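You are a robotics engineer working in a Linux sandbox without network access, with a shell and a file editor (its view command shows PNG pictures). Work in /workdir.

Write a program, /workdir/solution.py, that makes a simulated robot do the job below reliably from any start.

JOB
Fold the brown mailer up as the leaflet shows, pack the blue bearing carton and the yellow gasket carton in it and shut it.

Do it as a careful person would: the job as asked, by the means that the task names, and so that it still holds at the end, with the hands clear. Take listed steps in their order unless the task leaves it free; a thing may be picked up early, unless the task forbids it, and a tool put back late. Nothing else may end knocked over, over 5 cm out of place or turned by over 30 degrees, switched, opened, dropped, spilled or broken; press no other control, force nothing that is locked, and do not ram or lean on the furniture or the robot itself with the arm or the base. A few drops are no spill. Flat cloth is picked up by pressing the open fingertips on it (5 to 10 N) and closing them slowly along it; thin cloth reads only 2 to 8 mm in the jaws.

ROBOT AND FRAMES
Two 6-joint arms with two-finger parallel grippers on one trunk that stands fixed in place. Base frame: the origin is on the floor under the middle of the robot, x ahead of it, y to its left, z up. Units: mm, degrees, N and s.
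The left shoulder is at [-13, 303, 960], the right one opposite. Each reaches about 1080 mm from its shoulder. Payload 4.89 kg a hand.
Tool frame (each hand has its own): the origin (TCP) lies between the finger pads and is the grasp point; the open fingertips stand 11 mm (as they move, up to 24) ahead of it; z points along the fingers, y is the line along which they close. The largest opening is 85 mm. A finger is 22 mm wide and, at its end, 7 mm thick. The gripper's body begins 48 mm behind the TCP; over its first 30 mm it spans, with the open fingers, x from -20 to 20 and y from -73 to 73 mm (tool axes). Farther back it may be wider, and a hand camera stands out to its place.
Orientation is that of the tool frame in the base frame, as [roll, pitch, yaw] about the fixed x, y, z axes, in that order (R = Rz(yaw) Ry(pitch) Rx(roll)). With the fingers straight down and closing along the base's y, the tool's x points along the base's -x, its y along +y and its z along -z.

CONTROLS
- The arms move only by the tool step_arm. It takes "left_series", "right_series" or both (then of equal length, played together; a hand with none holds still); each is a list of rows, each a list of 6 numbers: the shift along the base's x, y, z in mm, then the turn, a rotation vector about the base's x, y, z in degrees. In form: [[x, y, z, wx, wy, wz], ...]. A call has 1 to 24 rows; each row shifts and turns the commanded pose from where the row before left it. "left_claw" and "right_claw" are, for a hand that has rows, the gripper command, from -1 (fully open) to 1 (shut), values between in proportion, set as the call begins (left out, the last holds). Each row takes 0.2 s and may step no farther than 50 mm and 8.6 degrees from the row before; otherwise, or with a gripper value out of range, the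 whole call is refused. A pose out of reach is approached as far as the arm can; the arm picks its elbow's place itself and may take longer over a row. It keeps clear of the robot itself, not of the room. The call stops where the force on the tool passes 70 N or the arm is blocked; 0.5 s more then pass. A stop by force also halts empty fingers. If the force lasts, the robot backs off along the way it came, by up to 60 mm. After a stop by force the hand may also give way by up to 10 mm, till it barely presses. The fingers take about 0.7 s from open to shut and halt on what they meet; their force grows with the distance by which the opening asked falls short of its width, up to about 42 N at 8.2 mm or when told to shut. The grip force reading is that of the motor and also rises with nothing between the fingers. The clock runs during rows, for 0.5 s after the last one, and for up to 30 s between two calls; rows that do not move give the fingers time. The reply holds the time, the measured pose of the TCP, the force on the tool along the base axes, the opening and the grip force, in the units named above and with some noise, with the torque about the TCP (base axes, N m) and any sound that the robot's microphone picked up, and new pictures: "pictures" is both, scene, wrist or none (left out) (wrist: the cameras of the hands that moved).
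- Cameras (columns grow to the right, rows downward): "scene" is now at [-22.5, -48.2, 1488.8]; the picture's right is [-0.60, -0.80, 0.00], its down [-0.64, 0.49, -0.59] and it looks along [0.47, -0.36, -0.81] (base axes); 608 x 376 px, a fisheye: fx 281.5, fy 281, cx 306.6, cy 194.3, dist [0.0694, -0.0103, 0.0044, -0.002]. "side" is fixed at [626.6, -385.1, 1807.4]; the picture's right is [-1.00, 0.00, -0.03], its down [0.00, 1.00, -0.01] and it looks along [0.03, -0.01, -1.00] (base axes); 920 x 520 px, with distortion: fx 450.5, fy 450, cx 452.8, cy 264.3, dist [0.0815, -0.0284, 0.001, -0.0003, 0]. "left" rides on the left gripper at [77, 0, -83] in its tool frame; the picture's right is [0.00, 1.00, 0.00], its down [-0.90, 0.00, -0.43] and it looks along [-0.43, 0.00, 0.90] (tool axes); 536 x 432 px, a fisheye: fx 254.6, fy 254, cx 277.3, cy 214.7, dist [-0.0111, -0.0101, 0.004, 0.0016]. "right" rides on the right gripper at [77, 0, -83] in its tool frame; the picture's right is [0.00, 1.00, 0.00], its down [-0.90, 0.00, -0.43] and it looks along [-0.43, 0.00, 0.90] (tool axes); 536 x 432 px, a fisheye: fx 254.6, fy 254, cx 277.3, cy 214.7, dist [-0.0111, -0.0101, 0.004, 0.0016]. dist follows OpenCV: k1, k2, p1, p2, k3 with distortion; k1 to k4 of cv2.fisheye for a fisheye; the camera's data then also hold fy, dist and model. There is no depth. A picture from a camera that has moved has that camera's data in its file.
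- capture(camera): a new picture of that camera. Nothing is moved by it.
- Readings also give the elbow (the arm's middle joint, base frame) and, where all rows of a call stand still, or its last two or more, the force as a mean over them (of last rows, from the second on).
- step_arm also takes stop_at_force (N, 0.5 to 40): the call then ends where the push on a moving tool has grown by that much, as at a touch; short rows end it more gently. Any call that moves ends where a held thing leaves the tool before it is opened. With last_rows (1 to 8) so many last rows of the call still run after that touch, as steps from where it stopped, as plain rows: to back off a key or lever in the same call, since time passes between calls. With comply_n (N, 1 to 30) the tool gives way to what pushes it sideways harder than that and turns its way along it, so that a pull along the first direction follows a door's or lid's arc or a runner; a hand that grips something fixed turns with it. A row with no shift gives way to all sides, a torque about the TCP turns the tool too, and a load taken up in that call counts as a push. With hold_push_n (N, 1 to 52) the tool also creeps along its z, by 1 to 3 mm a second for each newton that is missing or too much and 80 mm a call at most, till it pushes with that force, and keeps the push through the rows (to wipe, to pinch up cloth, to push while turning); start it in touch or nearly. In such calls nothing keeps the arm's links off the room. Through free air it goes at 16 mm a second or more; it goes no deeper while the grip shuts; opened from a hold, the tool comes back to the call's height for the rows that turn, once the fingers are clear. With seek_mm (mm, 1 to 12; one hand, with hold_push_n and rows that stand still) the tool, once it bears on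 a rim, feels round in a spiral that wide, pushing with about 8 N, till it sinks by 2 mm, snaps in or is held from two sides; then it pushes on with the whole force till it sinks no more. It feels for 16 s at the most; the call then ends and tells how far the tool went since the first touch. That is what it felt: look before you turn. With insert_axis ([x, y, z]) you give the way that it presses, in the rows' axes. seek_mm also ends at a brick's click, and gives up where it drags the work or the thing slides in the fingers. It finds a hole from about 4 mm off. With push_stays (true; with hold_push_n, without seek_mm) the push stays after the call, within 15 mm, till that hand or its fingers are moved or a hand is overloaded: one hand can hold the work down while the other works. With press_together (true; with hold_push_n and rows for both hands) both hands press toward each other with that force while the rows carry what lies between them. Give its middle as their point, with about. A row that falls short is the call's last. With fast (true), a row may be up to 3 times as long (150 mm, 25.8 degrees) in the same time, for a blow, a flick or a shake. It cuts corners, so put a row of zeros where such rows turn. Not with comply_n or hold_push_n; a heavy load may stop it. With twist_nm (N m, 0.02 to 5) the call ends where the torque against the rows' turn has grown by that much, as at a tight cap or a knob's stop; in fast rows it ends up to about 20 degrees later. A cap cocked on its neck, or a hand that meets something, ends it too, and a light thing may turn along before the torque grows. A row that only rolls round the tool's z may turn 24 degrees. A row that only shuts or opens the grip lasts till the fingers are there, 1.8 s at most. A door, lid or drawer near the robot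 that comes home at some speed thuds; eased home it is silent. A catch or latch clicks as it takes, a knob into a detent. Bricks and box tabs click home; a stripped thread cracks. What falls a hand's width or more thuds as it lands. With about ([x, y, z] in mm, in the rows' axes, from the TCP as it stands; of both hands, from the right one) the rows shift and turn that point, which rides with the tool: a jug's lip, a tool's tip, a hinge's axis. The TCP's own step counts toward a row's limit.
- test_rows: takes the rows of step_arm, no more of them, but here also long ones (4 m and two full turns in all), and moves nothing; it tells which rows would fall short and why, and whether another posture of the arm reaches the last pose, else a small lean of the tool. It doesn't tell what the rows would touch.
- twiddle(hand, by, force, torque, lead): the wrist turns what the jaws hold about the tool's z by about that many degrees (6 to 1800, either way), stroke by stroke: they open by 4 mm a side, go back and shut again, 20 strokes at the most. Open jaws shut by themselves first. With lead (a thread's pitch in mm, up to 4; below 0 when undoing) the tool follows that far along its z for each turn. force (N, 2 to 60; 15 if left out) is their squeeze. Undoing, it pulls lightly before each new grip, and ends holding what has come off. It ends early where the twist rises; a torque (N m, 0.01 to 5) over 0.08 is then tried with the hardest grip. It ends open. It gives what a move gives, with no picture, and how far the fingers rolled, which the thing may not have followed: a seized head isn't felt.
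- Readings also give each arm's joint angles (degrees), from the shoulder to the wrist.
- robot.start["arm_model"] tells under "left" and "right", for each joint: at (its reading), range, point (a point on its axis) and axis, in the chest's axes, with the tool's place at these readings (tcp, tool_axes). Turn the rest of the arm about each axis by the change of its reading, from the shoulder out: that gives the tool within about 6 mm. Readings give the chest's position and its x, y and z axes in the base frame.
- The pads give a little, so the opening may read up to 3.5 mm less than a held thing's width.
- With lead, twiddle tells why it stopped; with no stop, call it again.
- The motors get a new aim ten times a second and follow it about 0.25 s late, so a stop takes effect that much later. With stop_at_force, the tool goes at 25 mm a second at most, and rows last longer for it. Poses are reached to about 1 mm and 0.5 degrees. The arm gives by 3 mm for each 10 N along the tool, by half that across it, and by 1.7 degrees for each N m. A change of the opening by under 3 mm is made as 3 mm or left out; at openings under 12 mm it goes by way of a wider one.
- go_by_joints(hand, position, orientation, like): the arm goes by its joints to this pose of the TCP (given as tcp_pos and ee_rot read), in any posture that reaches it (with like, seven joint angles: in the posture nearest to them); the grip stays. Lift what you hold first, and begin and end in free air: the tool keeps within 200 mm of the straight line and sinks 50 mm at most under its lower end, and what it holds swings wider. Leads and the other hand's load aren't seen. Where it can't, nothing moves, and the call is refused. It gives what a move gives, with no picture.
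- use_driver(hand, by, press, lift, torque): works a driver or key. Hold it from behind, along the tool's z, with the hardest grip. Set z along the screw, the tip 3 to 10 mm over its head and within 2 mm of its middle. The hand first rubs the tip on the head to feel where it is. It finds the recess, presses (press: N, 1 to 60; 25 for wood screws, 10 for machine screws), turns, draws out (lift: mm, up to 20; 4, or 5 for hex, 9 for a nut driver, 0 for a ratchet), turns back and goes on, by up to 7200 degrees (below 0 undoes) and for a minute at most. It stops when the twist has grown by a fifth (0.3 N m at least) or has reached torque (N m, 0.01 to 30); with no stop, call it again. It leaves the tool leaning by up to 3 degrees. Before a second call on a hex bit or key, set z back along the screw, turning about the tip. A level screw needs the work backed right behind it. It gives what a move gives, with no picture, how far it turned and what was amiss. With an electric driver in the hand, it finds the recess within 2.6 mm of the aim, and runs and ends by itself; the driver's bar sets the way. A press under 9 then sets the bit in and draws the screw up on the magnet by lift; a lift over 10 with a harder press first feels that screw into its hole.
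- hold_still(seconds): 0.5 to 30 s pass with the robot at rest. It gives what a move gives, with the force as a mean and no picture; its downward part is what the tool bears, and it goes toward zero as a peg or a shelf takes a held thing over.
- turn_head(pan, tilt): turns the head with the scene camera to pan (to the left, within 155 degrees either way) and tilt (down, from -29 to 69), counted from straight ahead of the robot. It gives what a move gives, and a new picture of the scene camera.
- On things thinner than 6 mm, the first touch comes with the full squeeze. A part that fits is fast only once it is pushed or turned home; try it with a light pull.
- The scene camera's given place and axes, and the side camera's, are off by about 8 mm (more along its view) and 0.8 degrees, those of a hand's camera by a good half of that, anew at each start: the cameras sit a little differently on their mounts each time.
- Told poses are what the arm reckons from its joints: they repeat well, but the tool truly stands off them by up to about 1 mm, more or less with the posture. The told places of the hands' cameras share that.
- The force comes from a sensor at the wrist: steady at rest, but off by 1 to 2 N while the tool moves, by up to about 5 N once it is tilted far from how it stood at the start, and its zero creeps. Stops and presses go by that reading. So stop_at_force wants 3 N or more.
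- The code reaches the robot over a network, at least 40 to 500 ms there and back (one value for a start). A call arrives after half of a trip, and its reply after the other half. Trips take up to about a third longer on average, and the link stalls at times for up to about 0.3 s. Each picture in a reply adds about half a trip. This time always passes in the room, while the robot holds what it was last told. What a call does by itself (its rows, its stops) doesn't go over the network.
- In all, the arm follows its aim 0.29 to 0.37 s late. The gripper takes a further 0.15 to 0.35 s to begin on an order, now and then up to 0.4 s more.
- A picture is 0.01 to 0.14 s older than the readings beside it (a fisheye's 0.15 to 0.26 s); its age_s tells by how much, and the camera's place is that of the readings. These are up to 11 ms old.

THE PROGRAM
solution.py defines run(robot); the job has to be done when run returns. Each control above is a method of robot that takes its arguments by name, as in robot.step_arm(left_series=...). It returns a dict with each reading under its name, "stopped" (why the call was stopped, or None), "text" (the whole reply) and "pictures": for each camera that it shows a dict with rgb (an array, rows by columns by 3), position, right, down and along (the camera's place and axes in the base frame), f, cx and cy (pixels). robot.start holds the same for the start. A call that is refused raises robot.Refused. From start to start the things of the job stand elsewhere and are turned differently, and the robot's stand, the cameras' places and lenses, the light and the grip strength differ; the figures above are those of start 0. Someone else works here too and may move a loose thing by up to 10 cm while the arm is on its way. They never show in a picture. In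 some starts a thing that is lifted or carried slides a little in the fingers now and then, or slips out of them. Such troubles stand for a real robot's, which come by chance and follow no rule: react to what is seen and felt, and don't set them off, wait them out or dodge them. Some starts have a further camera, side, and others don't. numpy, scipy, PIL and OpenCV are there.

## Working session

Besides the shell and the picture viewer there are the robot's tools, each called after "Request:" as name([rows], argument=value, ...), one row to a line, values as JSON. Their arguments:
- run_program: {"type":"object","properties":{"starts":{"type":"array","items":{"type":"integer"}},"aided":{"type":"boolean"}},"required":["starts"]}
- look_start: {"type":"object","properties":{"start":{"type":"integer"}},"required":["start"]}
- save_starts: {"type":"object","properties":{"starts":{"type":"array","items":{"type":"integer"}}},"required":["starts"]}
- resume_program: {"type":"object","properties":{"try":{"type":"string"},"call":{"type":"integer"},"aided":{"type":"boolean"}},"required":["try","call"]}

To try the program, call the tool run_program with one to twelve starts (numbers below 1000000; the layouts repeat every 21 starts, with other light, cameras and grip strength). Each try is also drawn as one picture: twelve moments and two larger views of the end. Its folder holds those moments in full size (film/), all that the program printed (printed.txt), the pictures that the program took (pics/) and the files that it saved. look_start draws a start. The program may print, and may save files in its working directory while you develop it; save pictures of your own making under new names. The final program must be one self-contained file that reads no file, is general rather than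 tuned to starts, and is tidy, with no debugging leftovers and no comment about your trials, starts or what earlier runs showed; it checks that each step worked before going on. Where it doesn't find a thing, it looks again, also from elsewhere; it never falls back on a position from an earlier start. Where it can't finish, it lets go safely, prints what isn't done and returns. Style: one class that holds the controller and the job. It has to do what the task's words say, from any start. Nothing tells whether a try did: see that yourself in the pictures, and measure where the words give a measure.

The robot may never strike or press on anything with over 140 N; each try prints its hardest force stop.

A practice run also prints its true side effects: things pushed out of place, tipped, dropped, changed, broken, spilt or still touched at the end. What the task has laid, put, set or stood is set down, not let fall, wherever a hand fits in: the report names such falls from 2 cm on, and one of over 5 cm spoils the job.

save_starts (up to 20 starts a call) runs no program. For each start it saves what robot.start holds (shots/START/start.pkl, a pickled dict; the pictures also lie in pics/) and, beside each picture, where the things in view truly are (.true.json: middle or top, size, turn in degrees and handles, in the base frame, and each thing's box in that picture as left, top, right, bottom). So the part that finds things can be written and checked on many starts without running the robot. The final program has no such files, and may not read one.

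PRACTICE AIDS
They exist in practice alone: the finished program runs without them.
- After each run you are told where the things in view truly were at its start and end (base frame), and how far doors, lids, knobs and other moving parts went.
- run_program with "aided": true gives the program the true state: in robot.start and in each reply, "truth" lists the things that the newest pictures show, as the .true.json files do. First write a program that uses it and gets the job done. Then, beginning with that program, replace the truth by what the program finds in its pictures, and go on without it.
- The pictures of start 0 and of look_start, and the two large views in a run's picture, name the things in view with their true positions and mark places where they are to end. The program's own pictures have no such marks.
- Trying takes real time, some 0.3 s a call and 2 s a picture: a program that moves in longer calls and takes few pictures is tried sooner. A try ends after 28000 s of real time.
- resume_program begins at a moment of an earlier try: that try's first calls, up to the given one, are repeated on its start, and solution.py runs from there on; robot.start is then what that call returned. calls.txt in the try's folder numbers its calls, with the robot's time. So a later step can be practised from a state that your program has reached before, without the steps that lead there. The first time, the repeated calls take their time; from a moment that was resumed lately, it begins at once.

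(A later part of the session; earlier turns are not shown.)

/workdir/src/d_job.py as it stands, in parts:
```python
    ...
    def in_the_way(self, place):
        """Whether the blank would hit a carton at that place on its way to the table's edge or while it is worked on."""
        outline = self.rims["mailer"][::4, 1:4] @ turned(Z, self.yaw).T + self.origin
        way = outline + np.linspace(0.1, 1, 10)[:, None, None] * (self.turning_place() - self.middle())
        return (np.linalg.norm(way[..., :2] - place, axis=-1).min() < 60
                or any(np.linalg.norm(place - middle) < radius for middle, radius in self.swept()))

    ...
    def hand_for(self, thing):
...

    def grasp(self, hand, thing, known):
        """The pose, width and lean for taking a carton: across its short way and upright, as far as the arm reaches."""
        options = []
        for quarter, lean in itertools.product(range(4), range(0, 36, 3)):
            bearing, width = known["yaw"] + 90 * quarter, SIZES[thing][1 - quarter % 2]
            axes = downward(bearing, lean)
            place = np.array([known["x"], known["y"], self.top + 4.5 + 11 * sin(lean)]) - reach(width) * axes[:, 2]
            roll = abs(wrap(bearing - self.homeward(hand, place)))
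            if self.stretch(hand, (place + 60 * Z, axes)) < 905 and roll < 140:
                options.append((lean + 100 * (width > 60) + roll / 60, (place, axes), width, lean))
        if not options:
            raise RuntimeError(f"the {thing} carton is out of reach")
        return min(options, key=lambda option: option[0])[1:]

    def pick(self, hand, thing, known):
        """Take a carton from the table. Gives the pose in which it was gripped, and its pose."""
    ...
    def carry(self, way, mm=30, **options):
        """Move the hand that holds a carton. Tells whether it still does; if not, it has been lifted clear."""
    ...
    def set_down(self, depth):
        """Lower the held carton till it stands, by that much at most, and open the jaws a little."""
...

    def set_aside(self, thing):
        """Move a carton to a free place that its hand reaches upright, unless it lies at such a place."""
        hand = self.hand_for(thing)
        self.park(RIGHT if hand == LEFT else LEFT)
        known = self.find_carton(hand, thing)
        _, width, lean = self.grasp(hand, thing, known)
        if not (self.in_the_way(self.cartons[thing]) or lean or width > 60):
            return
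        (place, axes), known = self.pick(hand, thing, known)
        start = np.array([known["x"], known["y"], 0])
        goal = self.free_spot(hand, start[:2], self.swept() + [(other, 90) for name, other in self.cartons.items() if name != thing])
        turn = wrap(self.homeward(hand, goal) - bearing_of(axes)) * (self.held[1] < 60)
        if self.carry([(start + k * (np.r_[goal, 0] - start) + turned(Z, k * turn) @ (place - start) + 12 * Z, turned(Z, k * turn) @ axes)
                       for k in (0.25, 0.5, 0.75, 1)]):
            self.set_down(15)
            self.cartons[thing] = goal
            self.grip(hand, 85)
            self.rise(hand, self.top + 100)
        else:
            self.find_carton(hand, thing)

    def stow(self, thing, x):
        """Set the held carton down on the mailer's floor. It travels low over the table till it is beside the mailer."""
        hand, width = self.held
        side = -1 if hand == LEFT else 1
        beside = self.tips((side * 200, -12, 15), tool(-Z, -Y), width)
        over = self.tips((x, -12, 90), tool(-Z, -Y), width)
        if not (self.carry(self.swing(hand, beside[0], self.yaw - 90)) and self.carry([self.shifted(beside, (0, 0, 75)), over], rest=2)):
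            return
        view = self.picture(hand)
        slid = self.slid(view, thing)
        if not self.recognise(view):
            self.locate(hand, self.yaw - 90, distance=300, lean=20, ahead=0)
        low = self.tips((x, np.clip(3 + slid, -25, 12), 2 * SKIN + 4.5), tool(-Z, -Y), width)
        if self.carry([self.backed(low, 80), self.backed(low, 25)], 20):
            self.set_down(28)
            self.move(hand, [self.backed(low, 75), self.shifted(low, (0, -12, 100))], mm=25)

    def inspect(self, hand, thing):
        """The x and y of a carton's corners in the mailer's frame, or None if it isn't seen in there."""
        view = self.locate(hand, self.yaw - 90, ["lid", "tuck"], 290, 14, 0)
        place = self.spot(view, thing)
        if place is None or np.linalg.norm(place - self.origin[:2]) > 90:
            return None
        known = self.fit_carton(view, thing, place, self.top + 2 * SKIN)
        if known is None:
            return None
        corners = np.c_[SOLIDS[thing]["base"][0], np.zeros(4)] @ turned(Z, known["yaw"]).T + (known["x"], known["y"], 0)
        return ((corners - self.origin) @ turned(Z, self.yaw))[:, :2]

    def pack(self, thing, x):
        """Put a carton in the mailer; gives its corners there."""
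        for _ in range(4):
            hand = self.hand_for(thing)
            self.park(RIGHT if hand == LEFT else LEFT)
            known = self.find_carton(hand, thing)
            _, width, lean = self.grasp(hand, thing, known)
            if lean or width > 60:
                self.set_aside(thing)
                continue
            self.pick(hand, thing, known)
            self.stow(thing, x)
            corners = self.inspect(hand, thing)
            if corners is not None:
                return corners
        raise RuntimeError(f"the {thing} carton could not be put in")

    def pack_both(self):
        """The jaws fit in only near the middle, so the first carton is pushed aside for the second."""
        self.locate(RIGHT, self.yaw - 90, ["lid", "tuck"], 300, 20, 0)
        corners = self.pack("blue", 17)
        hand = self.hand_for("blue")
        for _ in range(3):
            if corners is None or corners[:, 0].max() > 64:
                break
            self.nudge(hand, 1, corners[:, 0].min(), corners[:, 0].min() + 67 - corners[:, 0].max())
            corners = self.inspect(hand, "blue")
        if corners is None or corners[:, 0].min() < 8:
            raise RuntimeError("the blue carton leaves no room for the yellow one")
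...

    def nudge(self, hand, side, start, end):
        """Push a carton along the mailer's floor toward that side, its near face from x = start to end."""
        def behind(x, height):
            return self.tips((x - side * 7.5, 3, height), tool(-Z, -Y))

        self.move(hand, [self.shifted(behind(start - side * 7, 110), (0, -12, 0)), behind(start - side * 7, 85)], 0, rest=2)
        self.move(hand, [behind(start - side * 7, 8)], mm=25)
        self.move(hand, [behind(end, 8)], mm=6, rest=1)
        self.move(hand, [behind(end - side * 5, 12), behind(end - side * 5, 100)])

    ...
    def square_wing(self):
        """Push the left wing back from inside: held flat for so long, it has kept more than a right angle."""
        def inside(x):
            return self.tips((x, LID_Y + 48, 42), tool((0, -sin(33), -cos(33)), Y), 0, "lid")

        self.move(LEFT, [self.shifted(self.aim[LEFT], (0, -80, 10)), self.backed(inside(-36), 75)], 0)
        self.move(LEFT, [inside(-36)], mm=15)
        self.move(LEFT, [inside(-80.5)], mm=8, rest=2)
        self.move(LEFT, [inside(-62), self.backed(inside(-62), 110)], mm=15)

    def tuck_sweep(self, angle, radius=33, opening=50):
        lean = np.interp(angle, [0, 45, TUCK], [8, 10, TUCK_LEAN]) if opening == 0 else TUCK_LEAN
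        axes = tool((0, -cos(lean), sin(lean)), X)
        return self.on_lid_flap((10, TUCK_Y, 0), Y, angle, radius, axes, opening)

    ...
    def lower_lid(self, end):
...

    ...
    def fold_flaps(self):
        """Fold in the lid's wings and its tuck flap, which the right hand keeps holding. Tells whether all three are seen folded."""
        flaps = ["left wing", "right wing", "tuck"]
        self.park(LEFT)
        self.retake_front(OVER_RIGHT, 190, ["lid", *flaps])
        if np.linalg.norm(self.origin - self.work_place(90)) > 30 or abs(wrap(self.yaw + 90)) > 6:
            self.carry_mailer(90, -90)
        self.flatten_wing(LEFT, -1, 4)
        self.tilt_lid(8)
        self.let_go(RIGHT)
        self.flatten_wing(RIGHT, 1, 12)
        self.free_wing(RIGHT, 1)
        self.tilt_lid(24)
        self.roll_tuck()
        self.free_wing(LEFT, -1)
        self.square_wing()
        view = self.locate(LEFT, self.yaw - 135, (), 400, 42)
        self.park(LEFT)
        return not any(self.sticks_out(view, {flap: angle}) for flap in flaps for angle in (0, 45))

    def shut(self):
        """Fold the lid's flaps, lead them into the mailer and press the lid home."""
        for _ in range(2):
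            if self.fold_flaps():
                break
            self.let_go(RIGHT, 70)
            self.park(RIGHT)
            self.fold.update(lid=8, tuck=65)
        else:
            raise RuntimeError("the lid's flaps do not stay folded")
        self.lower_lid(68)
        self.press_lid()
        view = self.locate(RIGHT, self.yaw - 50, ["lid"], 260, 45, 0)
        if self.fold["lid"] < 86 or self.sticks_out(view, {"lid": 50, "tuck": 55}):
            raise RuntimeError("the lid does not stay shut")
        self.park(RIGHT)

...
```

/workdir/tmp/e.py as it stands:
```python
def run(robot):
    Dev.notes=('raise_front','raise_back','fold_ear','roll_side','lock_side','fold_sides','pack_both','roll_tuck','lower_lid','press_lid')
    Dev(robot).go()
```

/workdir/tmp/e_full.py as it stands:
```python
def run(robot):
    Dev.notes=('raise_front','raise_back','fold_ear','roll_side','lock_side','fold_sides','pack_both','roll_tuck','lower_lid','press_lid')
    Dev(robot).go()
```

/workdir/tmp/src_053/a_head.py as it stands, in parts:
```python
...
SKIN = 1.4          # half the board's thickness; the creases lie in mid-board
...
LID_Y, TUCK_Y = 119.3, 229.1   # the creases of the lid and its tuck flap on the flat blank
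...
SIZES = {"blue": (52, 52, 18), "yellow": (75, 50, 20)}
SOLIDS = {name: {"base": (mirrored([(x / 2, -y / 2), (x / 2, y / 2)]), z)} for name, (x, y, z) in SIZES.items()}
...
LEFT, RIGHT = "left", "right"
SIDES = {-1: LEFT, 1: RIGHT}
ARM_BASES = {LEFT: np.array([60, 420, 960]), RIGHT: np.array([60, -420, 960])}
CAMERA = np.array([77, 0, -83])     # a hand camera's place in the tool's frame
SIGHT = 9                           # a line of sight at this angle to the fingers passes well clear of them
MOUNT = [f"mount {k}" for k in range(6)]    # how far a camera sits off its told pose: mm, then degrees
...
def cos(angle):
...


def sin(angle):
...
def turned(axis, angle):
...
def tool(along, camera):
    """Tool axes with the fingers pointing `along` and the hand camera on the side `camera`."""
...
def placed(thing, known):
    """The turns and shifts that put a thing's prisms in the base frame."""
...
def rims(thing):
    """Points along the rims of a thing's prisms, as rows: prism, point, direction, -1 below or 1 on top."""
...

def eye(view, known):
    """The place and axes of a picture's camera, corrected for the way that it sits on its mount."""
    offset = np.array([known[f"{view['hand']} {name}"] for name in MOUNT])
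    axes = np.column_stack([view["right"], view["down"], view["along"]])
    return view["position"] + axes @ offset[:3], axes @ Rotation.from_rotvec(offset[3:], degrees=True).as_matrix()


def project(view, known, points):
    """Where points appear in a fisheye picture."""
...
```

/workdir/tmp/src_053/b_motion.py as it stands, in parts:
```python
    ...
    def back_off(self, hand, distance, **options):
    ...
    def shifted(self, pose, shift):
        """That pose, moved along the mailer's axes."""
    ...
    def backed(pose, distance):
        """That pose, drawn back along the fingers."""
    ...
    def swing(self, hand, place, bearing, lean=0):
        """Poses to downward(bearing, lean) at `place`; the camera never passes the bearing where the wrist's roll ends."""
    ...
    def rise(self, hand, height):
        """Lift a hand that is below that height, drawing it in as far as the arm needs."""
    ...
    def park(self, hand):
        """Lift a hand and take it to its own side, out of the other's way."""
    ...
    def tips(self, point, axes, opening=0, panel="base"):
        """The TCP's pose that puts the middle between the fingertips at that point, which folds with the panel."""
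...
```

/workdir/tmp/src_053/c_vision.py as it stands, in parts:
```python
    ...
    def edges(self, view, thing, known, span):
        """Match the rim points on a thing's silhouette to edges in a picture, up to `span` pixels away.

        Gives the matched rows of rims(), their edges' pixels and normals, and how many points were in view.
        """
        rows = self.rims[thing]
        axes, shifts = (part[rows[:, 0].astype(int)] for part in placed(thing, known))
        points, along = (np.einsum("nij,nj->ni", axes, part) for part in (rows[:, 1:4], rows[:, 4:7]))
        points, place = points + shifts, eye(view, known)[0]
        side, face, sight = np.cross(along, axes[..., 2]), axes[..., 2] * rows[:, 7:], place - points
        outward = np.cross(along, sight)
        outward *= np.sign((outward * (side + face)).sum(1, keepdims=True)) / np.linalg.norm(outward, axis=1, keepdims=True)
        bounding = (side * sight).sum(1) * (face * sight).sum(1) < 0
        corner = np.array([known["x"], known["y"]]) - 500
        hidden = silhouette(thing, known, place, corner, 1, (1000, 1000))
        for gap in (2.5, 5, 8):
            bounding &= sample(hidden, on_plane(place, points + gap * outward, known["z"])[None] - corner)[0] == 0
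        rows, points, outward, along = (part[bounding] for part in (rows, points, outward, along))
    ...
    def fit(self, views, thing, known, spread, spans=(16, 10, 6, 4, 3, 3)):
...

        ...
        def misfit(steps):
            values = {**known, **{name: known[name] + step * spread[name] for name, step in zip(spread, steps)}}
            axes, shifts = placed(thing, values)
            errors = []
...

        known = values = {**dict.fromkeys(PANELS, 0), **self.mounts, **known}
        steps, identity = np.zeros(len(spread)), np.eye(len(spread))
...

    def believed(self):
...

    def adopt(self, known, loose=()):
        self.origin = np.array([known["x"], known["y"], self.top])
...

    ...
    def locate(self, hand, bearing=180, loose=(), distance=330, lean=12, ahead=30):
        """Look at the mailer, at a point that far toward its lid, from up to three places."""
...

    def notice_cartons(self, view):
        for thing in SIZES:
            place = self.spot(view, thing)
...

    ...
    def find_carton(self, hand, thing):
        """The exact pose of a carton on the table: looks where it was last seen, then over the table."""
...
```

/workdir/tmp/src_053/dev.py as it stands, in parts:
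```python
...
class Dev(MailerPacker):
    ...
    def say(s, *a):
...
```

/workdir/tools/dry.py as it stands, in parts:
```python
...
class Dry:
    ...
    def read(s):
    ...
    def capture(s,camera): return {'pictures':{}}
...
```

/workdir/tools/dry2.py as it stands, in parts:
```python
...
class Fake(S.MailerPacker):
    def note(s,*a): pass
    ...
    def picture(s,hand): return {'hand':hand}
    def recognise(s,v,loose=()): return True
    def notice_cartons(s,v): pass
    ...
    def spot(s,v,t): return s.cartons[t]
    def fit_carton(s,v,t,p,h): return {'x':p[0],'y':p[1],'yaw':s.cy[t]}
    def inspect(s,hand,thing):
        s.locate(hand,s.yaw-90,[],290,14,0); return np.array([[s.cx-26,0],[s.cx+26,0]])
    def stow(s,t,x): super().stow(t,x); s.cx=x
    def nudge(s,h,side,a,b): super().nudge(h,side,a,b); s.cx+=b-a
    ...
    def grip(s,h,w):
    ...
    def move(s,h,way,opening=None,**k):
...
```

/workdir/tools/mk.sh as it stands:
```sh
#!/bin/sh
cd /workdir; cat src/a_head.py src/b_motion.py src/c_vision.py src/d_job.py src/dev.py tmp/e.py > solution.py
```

```bash
cd /workdir; export PYTHONPATH=tools:$PYTHONPATH; python3 - <<'E'
J='src/d_job.py'; s=open(J).read()
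a=s.index('        def inside(x):'); b=s.index('    def tuck_sweep(self')
s=s[:a]+'''        def inside(x):
            return self.tips((x, LID_Y + 46, 40), tool((0, -sin(42), -cos(42)), -X), 0, "lid")

        clear = self.backed(inside(-33), 75)
        self.move(LEFT, self.swing(LEFT, self.shifted(clear, (-110, -60, 110))[0], self.yaw + 180), 0)
        self.move(LEFT, [self.shifted(clear, (-40, -30, 25)), clear])
        self.move(LEFT, [inside(-33)], mm=15)
        self.move(LEFT, [inside(-76.5)], mm=8, rest=2)
        self.move(LEFT, [inside(-60), self.backed(inside(-60), 75)], mm=15)
        self.move(LEFT, [self.shifted(self.aim[LEFT], (-140, -20, 30))])

'''+s[b:]
s=s.replace('''        self.square_wing()
        view = self.locate(LEFT, self.yaw - 135, (), 400, 42)
        self.park(LEFT)
''','''        view = self.locate(LEFT, self.yaw - 135, (), 400, 42)
''').replace('''        self.lower_lid(68)
''','''        self.square_wing()
        self.park(LEFT)
        self.lower_lid(68)
''')
open(J,'w').write(s)
E
sh tools/mk.sh; V=1 G=585 python3 tools/dry2.py 0 2>&1 | grep -A22 "^shut.* l err" | cut -c1-260;  V=1 python3 tools/dry2.py 14:693 2>&1 | grep -A4 "^shut.* l err" | cut -c1-260
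```

```text
shut           t 621 l err  0.0 jump  13 table   63 gap   51 body   83 sing  33 margins [121  47  37  41  34  59] box 88
   HIT square_wing:1172 l tuck:6(fol) ## LEFT, [inside(-33)], mm=15)
   HIT lower_lid:1201 r lid:-25(pad) tuck:-28(pad) front:4(pad) ## RIGHT, way, rest=1)
   HIT press_lid:1211 r front:4(pad) lid:4(pad) tuck:5(pad) ## RIGHT, way[1:7], rest=1)
['pick blue lean0 w52', 'drag 24/24 230mm', 'pick blue lean0 w52', 'pick yellow lean0 w50']
shut           t 687 l err  0.0 jump  13 table   63 gap   51 body  182 sing  33 margins [130  43  33  44  43  68] box 104
['pick blue lean0 w52', 'drag 0/0 67mm', 'drag -124/-137 0mm', 'drag 0/-14 0mm', 'drag 0/0 75mm', 'drag -14/-14 0mm', 'pick blue lean0 w52', 'pick yellow lean18 w50', 'pick yellow lean0 w50']
```

```bash
cd /workdir; export PYTHONPATH=tools:$PYTHONPATH; python3 tools/res.py 051_start7 282 'roll_tuck free_wing square_wing lower_lid press_lid' <<'E'
m=x.move
def mv(h,*a,**k):
    r=m(h,*a,**k)
    if sys._getframe(1).f_code.co_name=='square_wing': x.note('sq','right' if 0 else 'scene'); x.robot.capture(camera='left')
    return r
x.move=mv
x.shut()
E
```

```text
restored pack_both
```

Request:
resume_program(try="runs/051_start7", call=282, aided=true)

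```text
start 7: the program ran to its end; ended at 739 s after 80 calls; force stops 0; side effects: none; picture: runs/054_start7/film.png
truly, at the start (base frame, mm): brown mailer middle [762.0, -360.0, 741.0], turned -48.0 degrees; blue bearing carton middle [753.0, -29.0, 749.0], turned -46.0 degrees; brown mailer inside top [765.0, -357.0, 743.0], turned -48.0 degrees; yellow gasket carton middle [775.0, -723.0, 750.0], turned -64.0 degrees; brown mailer left front ear middle [621.0, -333.0, 741.0], turned to -0.0 degrees (shut 90.0, open 0.0); brown mailer front wall middle [698.0, -419.0, 741.0], turned to 0.0 degrees (shut 90.0, open 0.0); brown mailer left outer wall middle [678.0, -267.0, 741.0], turned to -0.0 degrees (shut 90.0, open 0.0); brown mailer right front ear middle [776.0, -503.0, 741.0], turned to -0.0 degrees (shut 90.0, open 0.0)
truly, at the end (base frame, mm): brown mailer middle [683.0, -149.0, 741.0], turned -89.0 degrees; blue bearing carton middle [679.0, -190.0, 752.0], turned 0.0 degrees; brown mailer inside top [687.0, -149.0, 743.0], turned -89.0 degrees; yellow gasket carton middle [679.0, -127.0, 753.0], turned 2.0 degrees; brown mailer right wall top middle [684.0, -239.0, 805.0], turned to 87.6 degrees (shut 90.0, open 0.0); brown mailer right outer wall middle [684.0, -243.0, 773.0], turned to 89.6 degrees (shut 90.0, open 0.0); brown mailer right lid wing middle [685.0, -231.0, 779.0], turned to 90.0 degrees (shut 90.0, open 0.0)
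truly, parts that move: brown mailer left front ear turns from 90 (shut) to 0 (open) degrees: -0 at the start, -0 to 89.5 on the way, 89.5 at the end; brown mailer front wall turns from 90 (shut) to 0 (open) degrees: 0 at the start, 0 to 91.1 on the way, 89.2 at the end; brown mailer left outer wall turns from 90 (shut) to 0 (open) degrees: -0 at the start, -0 to 89.6 on the way, 89.6 at the end; brown mailer right front ear turns from 90 (shut) to 0 (open) degrees: -0 at the start, -0 to 89.5 on the way, 89.5 at the end; brown mailer tuck flap turns from 90 (shut) to 0 (open) degrees: -1.3 at the start, -1.3 to 117.9 on the way, 88.3 at the end; brown mailer lid turns from 90 (shut) to 0 (open) degrees: -9.5 at the start, -10.9 to 91.3 on the way, 91.2 at the end; brown mailer left lid wing turns from 90 (shut) to 0 (open) degrees: 0.5 at the start, 0.5 to 172 on the way, 89.1 at the end; brown mailer right lid wing turns from 90 (shut) to 0 (open) degrees: 0.6 at the start, 0.6 to 167.6 on the way, 90 at the end
```

```bash
cd /workdir; cut -c1-190 runs/054_start7/log.txt | grep -v sticks; ls runs/054_start7/pics/*.png | tr '\n' ' ' | sed 's/runs.054_start7.pics.//g'
```

```text
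c284 #1 retake_front r 0.99 (683 -147 -90) err 0.3 0.4 0.5 moved 0.1 -0.2 0.1 l=-10/-10 lw=-1/0 rw=0/1 t=-1/-1
c310 free_wing('right',1) 685 -148 742 y-89 T0 bw=91 liw=93 llw=172 lwt=87 l=5 riw=92 rwt=88 |L -0 1 -1 8.2 |R 1 4 -1 72.4
c322 roll_tuck 684 -149 741 y-89 T0 bw=91 liw=93 llw=172 lwt=87 l=21 riw=92 rwt=88 tf=118 |L 0 -3 -0 8.2 |R 1 4 -1 37.1
c325 free_wing('left',-1) 683 -149 741 y-89 T0 bw=91 liw=93 llw=122 lwt=87 l=21 riw=92 rwt=88 tf=117 |L 0 1 -2 71.7 |R 2 0 1 36.7
c328 #2 fold_flaps l 0.91 (683 -149 -89) err 0.2 1.1 -0.2 moved -0.1 -1.4 0.4
c330 sq 683 -149 741 y-89 T0 bw=91 liw=93 llw=122 lwt=87 l=21 riw=92 rwt=88 tf=117 |L 1 -0 -1 0.0 |R 1 0 2 36.7
c333 sq 683 -149 741 y-89 T0 bw=91 liw=93 llw=121 lwt=87 l=21 riw=92 rwt=88 tf=117 |L -1 -1 -1 0.0 |R 0 -1 2 36.7
c336 sq 683 -149 741 y-89 T0 bw=91 liw=93 llw=121 lwt=87 l=21 riw=92 rwt=88 tf=117 |L -3 -1 -1 0.0 |R 1 -1 3 36.7
c339 sq 684 -148 741 y-90 T0 bw=91 liw=93 llw=81 lwt=87 l=22 riw=92 rwt=88 tf=116 |L -1 -1 -1 0.0 |R -1 1 2 37.1
c342 sq 684 -148 741 y-90 T0 bw=91 liw=93 llw=84 lwt=87 l=22 riw=92 rwt=88 tf=116 |L -2 -1 -2 0.0 |R -1 1 2 37.1
c345 sq 684 -148 741 y-90 T0 bw=91 liw=93 llw=84 lwt=87 l=22 riw=92 rwt=88 tf=116 |L -2 -0 -2 0.0 |R 1 0 3 36.7
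c347 square_wing 684 -148 741 y-90 T0 bw=91 liw=93 llw=84 lwt=87 l=22 riw=92 rwt=88 tf=116 |L -2 -0 -2 0.0 |R 1 0 3 36.7
c351 lower_lid(68,) 684 -150 741 y-89 T0 bw=91 liw=93 llw=89 lwt=87 l=67 riw=92 rwt=88 tf=113 |L 1 -0 -1 0.0 |R 2 -2 3 36.7
c356 press_lid 683 -149 741 y-89 T0 bw=91 liw=93 llw=89 lwt=87 l=91 riw=92 rwt=88 tf=88 |L 1 -0 -1 0.0 |R 0 -0 -2 35.7
c359 #3 shut r 0.98 (683 -149 -89) err 0.6 0.6 0.0 moved 0.3 -0.4 0.2 l=95/91
c362 end 683 -149 741 y-89 T0 riw=92 rwt=88 |L 1 -0 -1 0.0 |R -0 1 -0 35.7
328_scene.png 330_right.png 357_scene.png 369_scene.png 372_scene.png 375_left.png 377_scene.png 378_left.png 380_scene.png 381_left.png 383_scene.png 384_left.png 386_scene.png 387_left.png 389_scene.png 390_left.png 392_scene.png 393_left.png 394_scene.png 398_scene.png 403_scene.png 406_right.png 409_scene.png 
```

```bash
cd /workdir; sed -i 's/inside(-76.5)/inside(-70)/; s/\[inside(-60), self.backed(inside(-60), 75)\]/[inside(-56), self.backed(inside(-56), 75)]/' src/d_job.py; python3 - <<'E'
import cv2,numpy as np
P='runs/054_start7/pics/'
a=[cv2.imread(P+f'{n}_left.png') for n in (381,384,387)]
b=[cv2.resize(cv2.imread(P+f'{n}_scene.png')[20:150,260:420],(536,432),interpolation=cv2.INTER_CUBIC) for n in (380,383,386)]
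cv2.imwrite('tmp/v.png',np.vstack([np.hstack(a),np.hstack(b)]))
E
```

```text
(no output)
```

View /workdir/tmp/v.png

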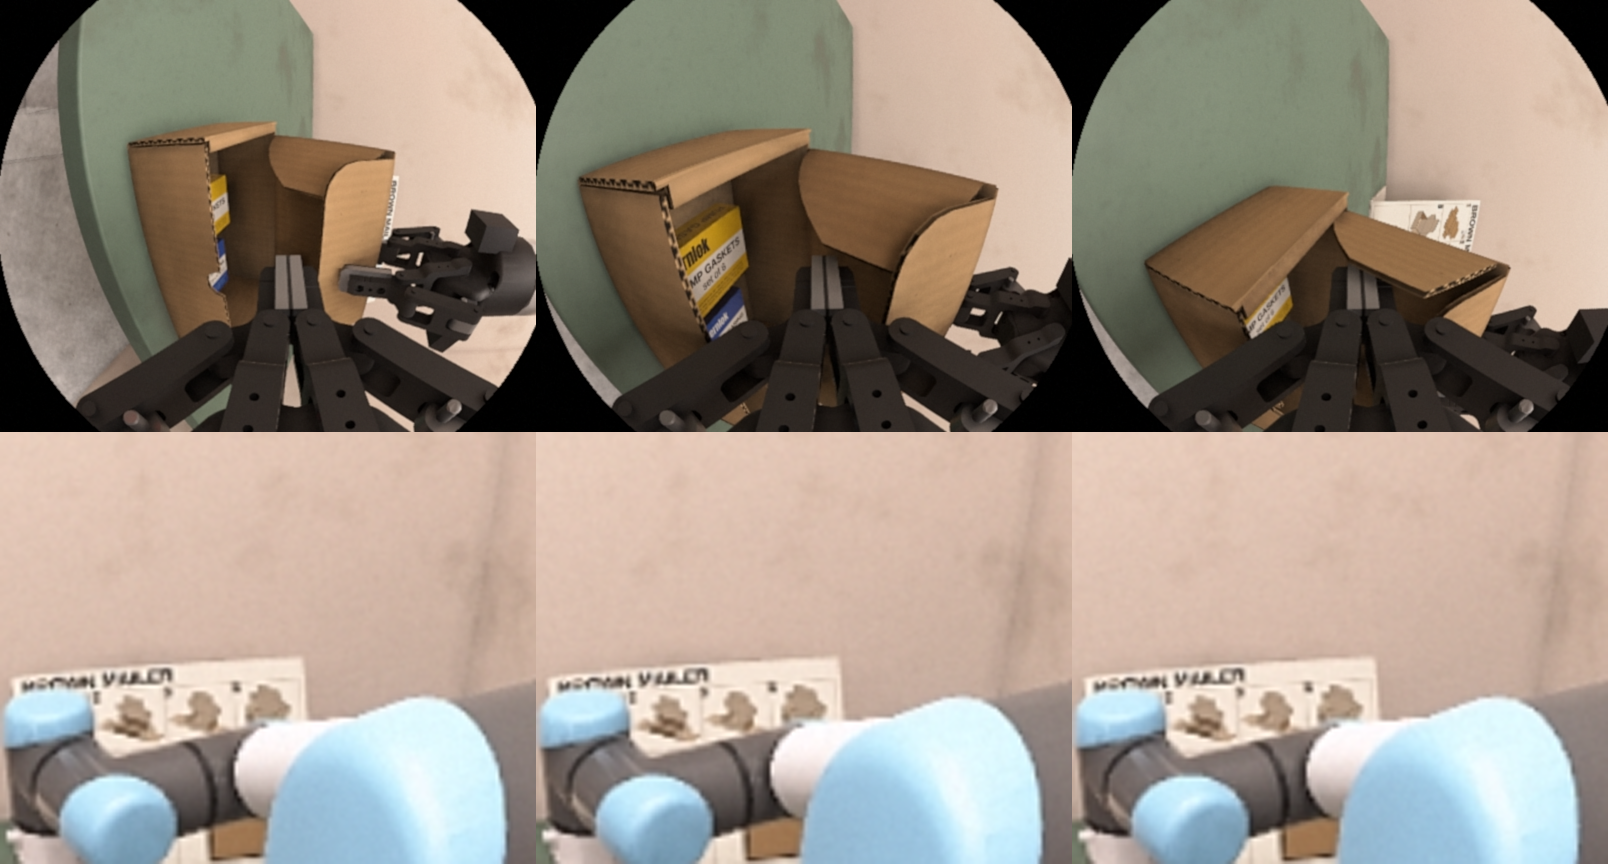

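```bash
cd /workdir; for d in runs/05[013]_start*; do echo -n "${d#runs/}: "; grep -m1 " lay_out r" $d/log.txt | sed 's/.*moved//' | tr '\n' ' '; done; echo; grep -A9 "#29 pick yellow" runs/051_start12/log.txt | cut -c1-200; grep -h "slid" runs/05[01]*/log.txt | awk '$3>4||$3<-4' ; sed -n 1,3p runs/051_start12/calls.txt
```

```text
050_start0:  46.6 -5.0 6.4 050_start1:  19.0 -6.1 -3.4 050_start10:  13.3 2.9 0.8 050_start3:  13.3 -31.5 5.6 051_start11:  28.2 -4.1 5.0 051_start12:  47.8 0.2 6.2 051_start13:  0.9 -18.9 3.2 051_start15:  6.5 -5.4 0.3 051_start16:  45.5 -2.4 7.3 051_start2:  -11.0 -19.9 6.9 051_start4:  6.6 -5.8 -2.4 051_start5:  8.1 -17.7 2.7 051_start6:  25.3 -31.9 -2.3 051_start7:  -29.5 -3.8 -7.7 051_start8:  42.7 -0.5 6.1 051_start9:  42.5 -4.7 7.3 053_start17:  40.3 -5.6 7.5 053_start18:  8.7 -7.6 -2.4 053_start19:  -1.7 -12.5 2.0 053_start20:  -1.8 -6.4 3.1 053_start22:  13.7 -10.4 -3.4 053_start31:  8.9 4.1 0.9 053_start35:  17.1 -6.0 -0.1 053_start56:  8.7 -12.2 0.6 
c259 #29 pick yellow 1.00 (867 -584 -5) err 0.4 0.3 1.1
c266   STOP stow right stopped in row 8 (right hand): the held thing left the tool; the comma
c266   KEY stow heard thud
c271 #30 inspect r 0.98 (735 -130 -91) err -0.2 0.0 1.2 moved 0.9 -0.4 0.0 l=-11/-10 t=-2/-1
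c275 #32 find_carton yellow 0.71 (720 -301 -1) err 0.8 -0.3 1.2
c277 #33 pick yellow 1.00 (720 -301 -1) err 1.4 0.4 1.2
c285   slid 1.5
c285 #34 stow r 0.89 (735 -130 -91) err 0.2 0.7 1.0 moved 0.4 0.7 -0.1
c292 #35 inspect r 0.99 (735 -130 -91) err -0.3 0.0 1.2 moved -0.5 -0.7 0.2 l=-11/-10 t=0/-1
c292 #35 inspect yellow 0.92 (738 -109 0) err 2.7 0.1 0.5
c248   slid 18.5
c255   slid 4.5
1 1.2 s step_arm
2 2.2 s step_arm
3 3.2 s step_arm
```

```bash
cd /workdir; export PYTHONPATH=tools:$PYTHONPATH; python3 - <<'E'
def sub(p,a,b):
    s=open(p).read(); assert s.count(a)==1,(p,a); open(p,'w').write(s.replace(a,b))
def between(p,a,b,new):
    s=open(p).read(); i=s.index(a); j=s.index(b,i); open(p,'w').write(s[:i]+new+s[j:])
H,V,J='src/a_head.py','src/c_vision.py','src/d_job.py'
sub(H,'''def eye(view, known):''','''def posed(rows, places):
    """The points of rows of rims() in the base frame, for prisms at these places, and the axes of each one's prism."""
    axes, shifts = (part[rows[:, 0].astype(int)] for part in places)
    return np.einsum("nij,nj->ni", axes, rows[:, 1:4]) + shifts, axes


def eye(view, known):''')
sub(V,'''        axes, shifts = (part[rows[:, 0].astype(int)] for part in placed(thing, known))
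        points, along = (np.einsum("nij,nj->ni", axes, part) for part in (rows[:, 1:4], rows[:, 4:7]))
        points, place = points + shifts, eye(view, known)[0]
''','''        points, axes = posed(rows, placed(thing, known))
        along, place = np.einsum("nij,nj->ni", axes, rows[:, 4:7]), eye(view, known)[0]
''')
between(V,'''            axes, shifts = placed(thing, values)''','''        known = values = ''','''            places = placed(thing, values)
            errors = [((project(view, values, posed(rows, places)[0]) - pixels) * normals).sum(1)
                      for view, (rows, pixels, normals, _) in zip(views, matches)]
            return np.concatenate(errors), values

''')
sub(V,'''    def adopt(self''','''    def outline(self):
        """Points along the rims of the mailer's panels, as they are believed to stand."""
        return posed(self.rims["mailer"][::3], placed("mailer", self.believed()))[0]

    def adopt(self''')
sub(J,'''        outline = self.rims["mailer"][::4, 1:4] @ turned(Z, self.yaw).T + self.origin
        way = outline + ''','''        way = self.outline() + ''')
sub(J,'''across its short way and upright, as far as the arm reaches."""
        options = []
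''','''clear of the mailer's walls, across its short way and upright, if it can be."""
        options, walls = [], self.outline()
        walls = walls[walls[:, 2] > self.top + 25]
''')
sub(J,'''                options.append((lean + 100 * (width > 60) + roll / 60, (place, axes), width, lean))''','''                cramped = (np.abs((walls - place) @ axes) < GRIPPER).all(1).any()
                options.append((200 * cramped + 100 * (width > 60) + lean + roll / 60, (place, axes), width, lean))''')
sub(H,'''SIGHT = 9  ''','''GRIPPER = np.array([24, 76, 75])    # the room that the open gripper needs about its TCP
SIGHT = 9  ''')
between(J,'    def inspect(self','    def nudge(self','''    def inspect(self, hand, thing):
        """The x of a carton's corners in the mailer's frame, or None if it isn't seen in there."""
        view = self.locate(hand, self.yaw - 90, ["lid", "tuck"], 290, 14, 0)
        place = self.spot(view, thing)
        if place is None or np.linalg.norm(place - self.origin[:2]) > 90:
            self.notice_cartons(view, [thing])
            return None
        known = self.fit_carton(view, thing, place, self.top + 2 * SKIN) or {"x": place[0], "y": place[1], "yaw": self.yaw}
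        corners = np.c_[SOLIDS[thing]["base"][0], np.zeros(4)] @ turned(Z, known["yaw"]).T + (known["x"], known["y"], 0)
        return (corners - self.origin) @ turned(Z, self.yaw)[:, 0]

    def pack(self, thing, x):
        """Put a carton in the mailer. Gives the hand that did it, and the x of the carton's corners."""
        for _ in range(6):
            hand = self.hand_for(thing)
            self.park(OTHER[hand])
            known = self.find_carton(hand, thing)
            _, width, lean = self.grasp(hand, thing, known)
            if lean or width > 60:
                self.set_aside(thing)
                continue
            self.pick(hand, thing, known)
            self.stow(thing, x)
            corners = self.inspect(hand, thing)
            if corners is not None:
                return hand, corners
        raise RuntimeError(f"the {thing} carton could not be put in")

    def pack_both(self):
        """The jaws fit in only near the middle, so the first carton is pushed aside; if it won't go, the second is set on it."""
        self.locate(RIGHT, self.yaw - 90, ["lid", "tuck"], 300, 20, 0)
        hand, corners = self.pack("blue", 17)
        side = 1 if corners.mean() > 0 else -1
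        for _ in range(3):
            near, far = min(side * corners), max(side * corners)
            if far > 64:
                break
            self.nudge(hand, side, side * near, side * (near + 67 - far))
            corners = self.inspect(hand, "blue")
            if corners is None:
                raise RuntimeError("the blue carton is no longer seen in the mailer")
        self.pack("yellow", side * (-21 if min(side * corners) > 8 else 21))

''')
sub(J,'self.park(RIGHT if hand == LEFT else LEFT)','self.park(OTHER[hand])')
sub(H,'''ARM_BASES = ''','''OTHER = {LEFT: RIGHT, RIGHT: LEFT}
ARM_BASES = ''')
sub(V,'''    def notice_cartons(self, view):
        for thing in SIZES:''','''    def notice_cartons(self, view, things=SIZES):
        for thing in things:''')
sub('tools/dry2.py','return np.array([[s.cx-26,0],[s.cx+26,0]])','return np.array([s.cx-26,s.cx+26])')
E
cat > tools/drop.py <<'E'
"""drop.py TRY CALL XBLUE XYELLOW : resume with deliberate releases at these x (dev test of the recovery)"""
import sys,subprocess
body=f'''plan={{'blue':{sys.argv[3]},'yellow':{sys.argv[4]}}}; st=x.stow
def stow(thing,xx):
    at=plan.pop(thing,None)
    if at is None: return st(thing,xx)
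    hand,w=x.held; side=-1 if hand==LEFT else 1; T=tool(-Z,-Y)
    b=x.tips((side*200,-12,15),T,w); x.carry(x.swing(hand,b[0],x.yaw-90)); x.carry([x.shifted(b,(0,0,75)),x.tips((at,-12,90),T,w)])
    x.held=None; x.grip(hand,w+8); x.rise(hand,x.top+130); x.note('dropped',hand); x.say('DROP',thing,[(k,t['centre'],t.get('yaw'),t.get('tilt')) for k,t in x.T.items() if 'carton' in k and thing in k])
x.stow=stow
x.pack_both()
{"x.shut()" if len(sys.argv)<6 else ""}'''
subprocess.run(['python3','/workdir/tools/res.py',sys.argv[1],sys.argv[2],'pack_both square_wing press_lid'],input=body,text=True)
E
cp tmp/e_full.py tmp/e.py; sh tools/mk.sh; Q=1 python3 tools/dry2.py 0 14:693 | cut -c1-120; python3 tools/drop.py 051_start7 213 -135 35
```

```text
0 edge 588 t621 l err0 jump19 gap33 margin17 r err0 jump15 gap51 margin16 ['pick blue lean0 w52', 'drag 24/24 230mm', 'p
14 edge 693 t686 l err0 jump18 gap38 margin5 r err0 jump16 gap51 margin14 ['pick blue lean0 w52', 'drag 0/0 67mm', 'drag
restored fold_sides
```

Request:
resume_program(try="runs/051_start7", call=213, aided=true)

```text
start 7: the program ran to its end; ended at 795 s after 170 calls; force stops 0; side effects: spares gaskets was dropped, not set down; yellow gasket carton was let fall 6 cm into its place; picture: runs/055_start7/film.png
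truly, at the start (base frame, mm): brown mailer middle [762.0, -360.0, 741.0], turned -48.0 degrees; blue bearing carton middle [753.0, -29.0, 749.0], turned -46.0 degrees; brown mailer inside top [765.0, -357.0, 743.0], turned -48.0 degrees; yellow gasket carton middle [775.0, -723.0, 750.0], turned -64.0 degrees; brown mailer left front ear middle [621.0, -333.0, 741.0], turned to -0.0 degrees (shut 90.0, open 0.0); brown mailer front wall middle [698.0, -419.0, 741.0], turned to 0.0 degrees (shut 90.0, open 0.0); brown mailer left outer wall middle [678.0, -267.0, 741.0], turned to -0.0 degrees (shut 90.0, open 0.0); brown mailer right front ear middle [776.0, -503.0, 741.0], turned to -0.0 degrees (shut 90.0, open 0.0)
truly, at the end (base frame, mm): brown mailer middle [678.0, -150.0, 741.0], turned -89.0 degrees; blue bearing carton middle [690.0, -190.0, 752.0], turned 90.0 degrees; brown mailer inside top [682.0, -150.0, 743.0], turned -89.0 degrees; yellow gasket carton middle [670.0, -181.0, 771.0], turned 1.0 degrees; brown mailer right wall top middle [680.0, -240.0, 805.0], turned to 87.6 degrees (shut 90.0, open 0.0); brown mailer right front ear middle [648.0, -240.0, 772.0], turned to 89.5 degrees (shut 90.0, open 0.0); brown mailer right outer wall middle [680.0, -243.0, 773.0], turned to 89.6 degrees (shut 90.0, open 0.0); brown mailer right lid wing middle [678.0, -230.0, 787.0], turned to 92.8 degrees (shut 90.0, open 0.0); brown mailer right inner wall middle [680.0, -236.0, 774.0], turned to 91.8 degrees (shut 90.0, open 0.0); brown mailer right back ear middle [711.0, -239.0, 771.0], turned to 89.5 degrees (shut 90.0, open 0.0)
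truly, parts that move: brown mailer left front ear turns from 90 (shut) to 0 (open) degrees: -0 at the start, -0 to 169.7 on the way, 89.5 at the end; brown mailer front wall turns from 90 (shut) to 0 (open) degrees: 0 at the start, 0 to 99.8 on the way, 88.9 at the end; brown mailer left outer wall turns from 90 (shut) to 0 (open) degrees: -0 at the start, -0 to 90.5 on the way, 89.6 at the end; brown mailer right front ear turns from 90 (shut) to 0 (open) degrees: -0 at the start, -0 to 171.1 on the way, 89.5 at the end; brown mailer left lid wing turns from 90 (shut) to 0 (open) degrees: 0 at the start, 0 to 172 on the way, 89.8 at the end; brown mailer left back ear turns from 90 (shut) to 0 (open) degrees: 0 at the start, -76.9 to 163.5 on the way, 89.5 at the end; brown mailer right outer wall turns from 90 (shut) to 0 (open) degrees: -0 at the start, -0 to 90.5 on the way, 89.6 at the end; brown mailer right wall top turns from 90 (shut) to 0 (open) degrees: 0 at the start, 0 to 98.9 on the way, 87.6 at the end
```

```bash
cd /workdir; cut -c1-170 runs/055_start7/log.txt | grep -v "sticks\| [lr] 0.9\| [lr] 1.0"
```

```text
c220 #2 find_carton blue 0.76 (882 141 -19) err 0.6 0.9 0.1
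c222 #3 pick blue 1.00 (882 141 -19) err 0.8 0.6 0.0
c232 dropped 683 -136 741 y-90 T0 liw=93 lwt=87 l=-10 riw=92 rwt=88 |L 1 -0 -1 60.5 |R 0 1 -0 29.9
c232 DROP blue [('blue bearing carton', [670.0, -2.0, 749.0], 2.0, 0)]
c237 #5 find_carton blue 1.00 (670 -2 2) err 1.1 0.4 -0.4
c239 #6 find_carton blue 1.00 (670 -2 2) err 1.4 0.6 -0.5
c241 #7 pick blue 1.00 (670 -2 2) err 1.1 -0.7 -0.3
c254 #8 find_carton blue 1.00 (855 160 72) err 2.3 0.4 -0.4
c256 #9 pick blue 0.79 (855 160 72) err 0.7 0.8 0.1
c267 #11 find_carton blue 1.00 (783 129 70) err 0.9 0.9 -0.6
c269 #12 pick blue 0.79 (783 129 70) err 0.2 1.4 -0.3
c277   slid 0.0 blue grip 52.0 17.3
c284 #14 inspect blue 0.79 (685 -152 90) err 0.8 1.5 0.1
c291 #15 inspect blue 0.95 (684 -182 89) err 1.0 1.3 0.1
c298 #16 inspect blue 0.97 (684 -190 89) err 1.2 0.8 0.5
c302 #17 find_carton yellow 1.00 (775 -723 -64) err 0.8 0.3 0.1
c304 #18 pick yellow 1.00 (775 -723 -64) err 1.0 -0.2 0.1
c314 dropped 683 -148 741 y-90 T0 liw=93 lwt=87 l=-10 riw=92 rwt=88 |L 0 0 -1 0.0 |R 0 0 -1 58.1
c314 DROP yellow [('yellow gasket carton', [671.0, -182.0, 771.0], 0.0, 0)]
c317 #19 inspect yellow 0.58 (671 -182 0) err 2.9 -0.4 0.5
c318 pack_both 683 -148 741 y-90 T0 liw=93 lwt=87 l=-10 riw=92 rwt=88 |L -0 -0 -0 0.0 |R 0 0 -0 58.1
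c361 #21 fold_flaps l 0.83 (680 -150 -89) err 0.5 1.0 -0.3 moved -2.6 -0.9 0.2
c368 square_wing 682 -149 741 y-90 T0 bw=91 lwt=87 l=21 riw=92 rlw=93 rwt=88 tf=116 |L -2 -0 -1 0.0 |R 0 0 3 36.4
c374   OFF press_lid r [3.4 0.2 4.1] 1.7 [ 6.7 -1.8 23.9]
c377 press_lid 678 -150 741 y-89 T0 fw=89 lwt=87 l=83 riw=92 rlw=93 rwt=88 tf=95 |L 0 -0 -1 0.0 |R 0 0 -1 34.3
c383 end 678 -150 741 y-89 T0 riw=92 rlw=93 rwt=88 |L 0 -0 -1 0.0 |R -0 -0 -1 34.7
```

```bash
cd /workdir; export PYTHONPATH=tools:$PYTHONPATH; grep -h " shut r" runs/05[0134]*/log.txt | sed 's/.* l=//' | sort | uniq -c | tr '\n' ' '; grep -h " shut r" runs/055*/log.txt; python3 - <<'E'
def sub(p,a,b):
    s=open(p).read(); assert s.count(a)==1,(p,a); open(p,'w').write(s.replace(a,b))
def between(p,a,b,new):
    s=open(p).read(); i=s.index(a); j=s.index(b,i); open(p,'w').write(s[:i]+new+s[j:])
J='src/d_job.py'
between(J,'    def stow(self','    def inspect(self','''    def stow(self, thing, x):
        """Carry the held carton low over the table, then over the mailer's wall, and put it in. Tells whether it was held throughout."""
        hand, width = self.held
        beside = self.tips((-200 if hand == LEFT else 200, -12, 15), tool(-Z, -Y), width)
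        over = self.tips((x, -12, 90), tool(-Z, -Y), width)
        if not (self.carry(self.swing(hand, beside[0], self.yaw - 90)) and self.carry([self.shifted(beside, (0, 0, 75)), over], rest=2)):
            return False
        view = self.picture(hand)
        slid = self.slid(view, thing)
        if not self.recognise(view):
            self.locate(hand, self.yaw - 90, distance=300, lean=20, ahead=0)
        return self.put_in(x, np.clip(3 + slid, -25, 12))

    def put_in(self, x, y):
        """Set the held carton down at that place in the mailer and draw the hand out. Tells whether it was held till it stood."""
        hand, width = self.held
        low = self.tips((x, y, 2 * SKIN + 4.5), tool(-Z, -Y), width)
        if not self.carry([self.backed(low, self.aim[hand][0][2] - low[0][2]), self.backed(low, 25)], 20):
            return False
        self.set_down(28)
        self.move(hand, [self.backed(low, 75), self.shifted(low, (0, -12, 100))], mm=25)
        return True

    def regain(self, hand, thing, corners):
        """Take up a carton that has fallen into the mailer, as far as the jaws fit round it there. Tells whether they hold it."""
        (x, y), span, width = corners.mean(0), np.ptp(corners[:, 0]), SIZES[thing][1]
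        if abs(x) > 42 or span > 72:
            return False
        low = self.tips((x, np.clip(y, -25, 12), 2 * SKIN + 8), tool(-Z, -Y), width)
        self.move(hand, [self.shifted(low, (0, -12, 100)), self.backed(low, 75)], span + 8, rest=2)
        self.move(hand, [low], mm=5, stop_at_force=4)
        self.back_off(hand, 1.5)
        if abs(self.grip(hand, width - 2.7) - width) < 1.8:
            self.held = hand, width
            return self.carry([self.backed(self.aim[hand], 25)], 10)
        self.move(hand, [self.backed(low, 100)], width + 6, mm=15)
        return False

''')
sub(J,'''"""The x of a carton's corners in the mailer's frame''','''"""The x and y of a carton's corners in the mailer's frame''')
sub(J,'turned(Z, self.yaw)[:, 0]','turned(Z, self.yaw)[:, :2]')
sub(J,'''            self.stow(thing, x)
            corners = self.inspect(hand, thing)
            if corners is not None:
                return hand, corners
''','''            stowed = self.stow(thing, x)
            corners = self.inspect(hand, thing)
            if corners is not None and not stowed:
                if self.regain(hand, thing, corners):
                    self.put_in(x, 3)
                corners = self.inspect(hand, thing)
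            if corners is not None:
                return hand, corners
''')
sub(J,'''Gives the hand that did it, and the x of the carton's corners.''','''Gives the hand that did it, and the carton's corners.''')
sub(J,'corners.mean() > 0','corners[:, 0].mean() > 0')
sub(J,'min(side * corners), max(side * corners)','min(side * corners[:, 0]), max(side * corners[:, 0])')
sub(J,'if min(side * corners) > 8','if min(side * corners[:, 0]) > 8')
sub('tools/dry2.py','return np.array([s.cx-26,s.cx+26])','return np.array([[s.cx-26,0],[s.cx+26,0]])')
sub('tools/dry2.py','super().stow(t,x); s.cx=x','super().stow(t,x); s.cx=x; return True')
E
python3 tools/drop.py 051_start7 213 -20 35
```

```text
      2 94/91      23 95/91 c380 #22 shut r 0.92 (678 -150 -89) err 1.0 1.2 0.2 moved -1.5 0.1 0.5 l=95/83
restored fold_sides
```

Request:
resume_program(try="runs/051_start7", call=213, aided=true)

```text
start 7: the program ran to its end; ended at 736 s after 134 calls; force stops 0; side effects: spares gaskets was dropped, not set down; yellow gasket carton was let fall 5 cm into its place; picture: runs/056_start7/film.png
truly, at the start (base frame, mm): brown mailer middle [762.0, -360.0, 741.0], turned -48.0 degrees; blue bearing carton middle [753.0, -29.0, 749.0], turned -46.0 degrees; brown mailer inside top [765.0, -357.0, 743.0], turned -48.0 degrees; yellow gasket carton middle [775.0, -723.0, 750.0], turned -64.0 degrees; brown mailer left front ear middle [621.0, -333.0, 741.0], turned to -0.0 degrees (shut 90.0, open 0.0); brown mailer front wall middle [698.0, -419.0, 741.0], turned to 0.0 degrees (shut 90.0, open 0.0); brown mailer left outer wall middle [678.0, -267.0, 741.0], turned to -0.0 degrees (shut 90.0, open 0.0); brown mailer right front ear middle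 [776.0, -503.0, 741.0], turned to -0.0 degrees (shut 90.0, open 0.0)
truly, at the end (base frame, mm): brown mailer middle [678.0, -144.0, 741.0], turned -89.0 degrees; blue bearing carton middle [691.0, -186.0, 752.0], turned 1.0 degrees; brown mailer inside top [682.0, -144.0, 743.0], turned -89.0 degrees; yellow gasket carton middle [669.0, -179.0, 771.0], turned 2.0 degrees; brown mailer right wall top middle [680.0, -235.0, 805.0], turned to 87.6 degrees (shut 90.0, open 0.0); brown mailer right outer wall middle [680.0, -238.0, 773.0], turned to 89.6 degrees (shut 90.0, open 0.0); brown mailer right inner wall middle [680.0, -231.0, 774.0], turned to 91.8 degrees (shut 90.0, open 0.0); brown mailer right lid wing middle [681.0, -226.0, 779.0], turned to 90.6 degrees (shut 90.0, open 0.0)
truly, parts that move: brown mailer left front ear turns from 90 (shut) to 0 (open) degrees: -0 at the start, -0 to 89.5 on the way, 89.5 at the end; brown mailer front wall turns from 90 (shut) to 0 (open) degrees: 0 at the start, 0 to 91.1 on the way, 89.3 at the end; brown mailer left outer wall turns from 90 (shut) to 0 (open) degrees: -0 at the start, -0 to 89.6 on the way, 89.6 at the end; brown mailer right front ear turns from 90 (shut) to 0 (open) degrees: -0 at the start, -0 to 89.5 on the way, 89.5 at the end; brown mailer right wall top turns from 90 (shut) to 0 (open) degrees: 87.6 at the start, 87.6 to 87.6 on the way, 87.6 at the end; brown mailer right inner wall turns from 90 (shut) to 0 (open) degrees: 91.8 at the start, 91.8 to 91.8 on the way, 91.8 at the end; brown mailer right outer wall turns from 90 (shut) to 0 (open) degrees: 89.6 at the start, 89.6 to 89.6 on the way, 89.6 at the end; brown mailer right lid wing turns from 90 (shut) to 0 (open) degrees: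 0.6 at the start, 0.6 to 166.5 on the way, 90.6 at the end
```

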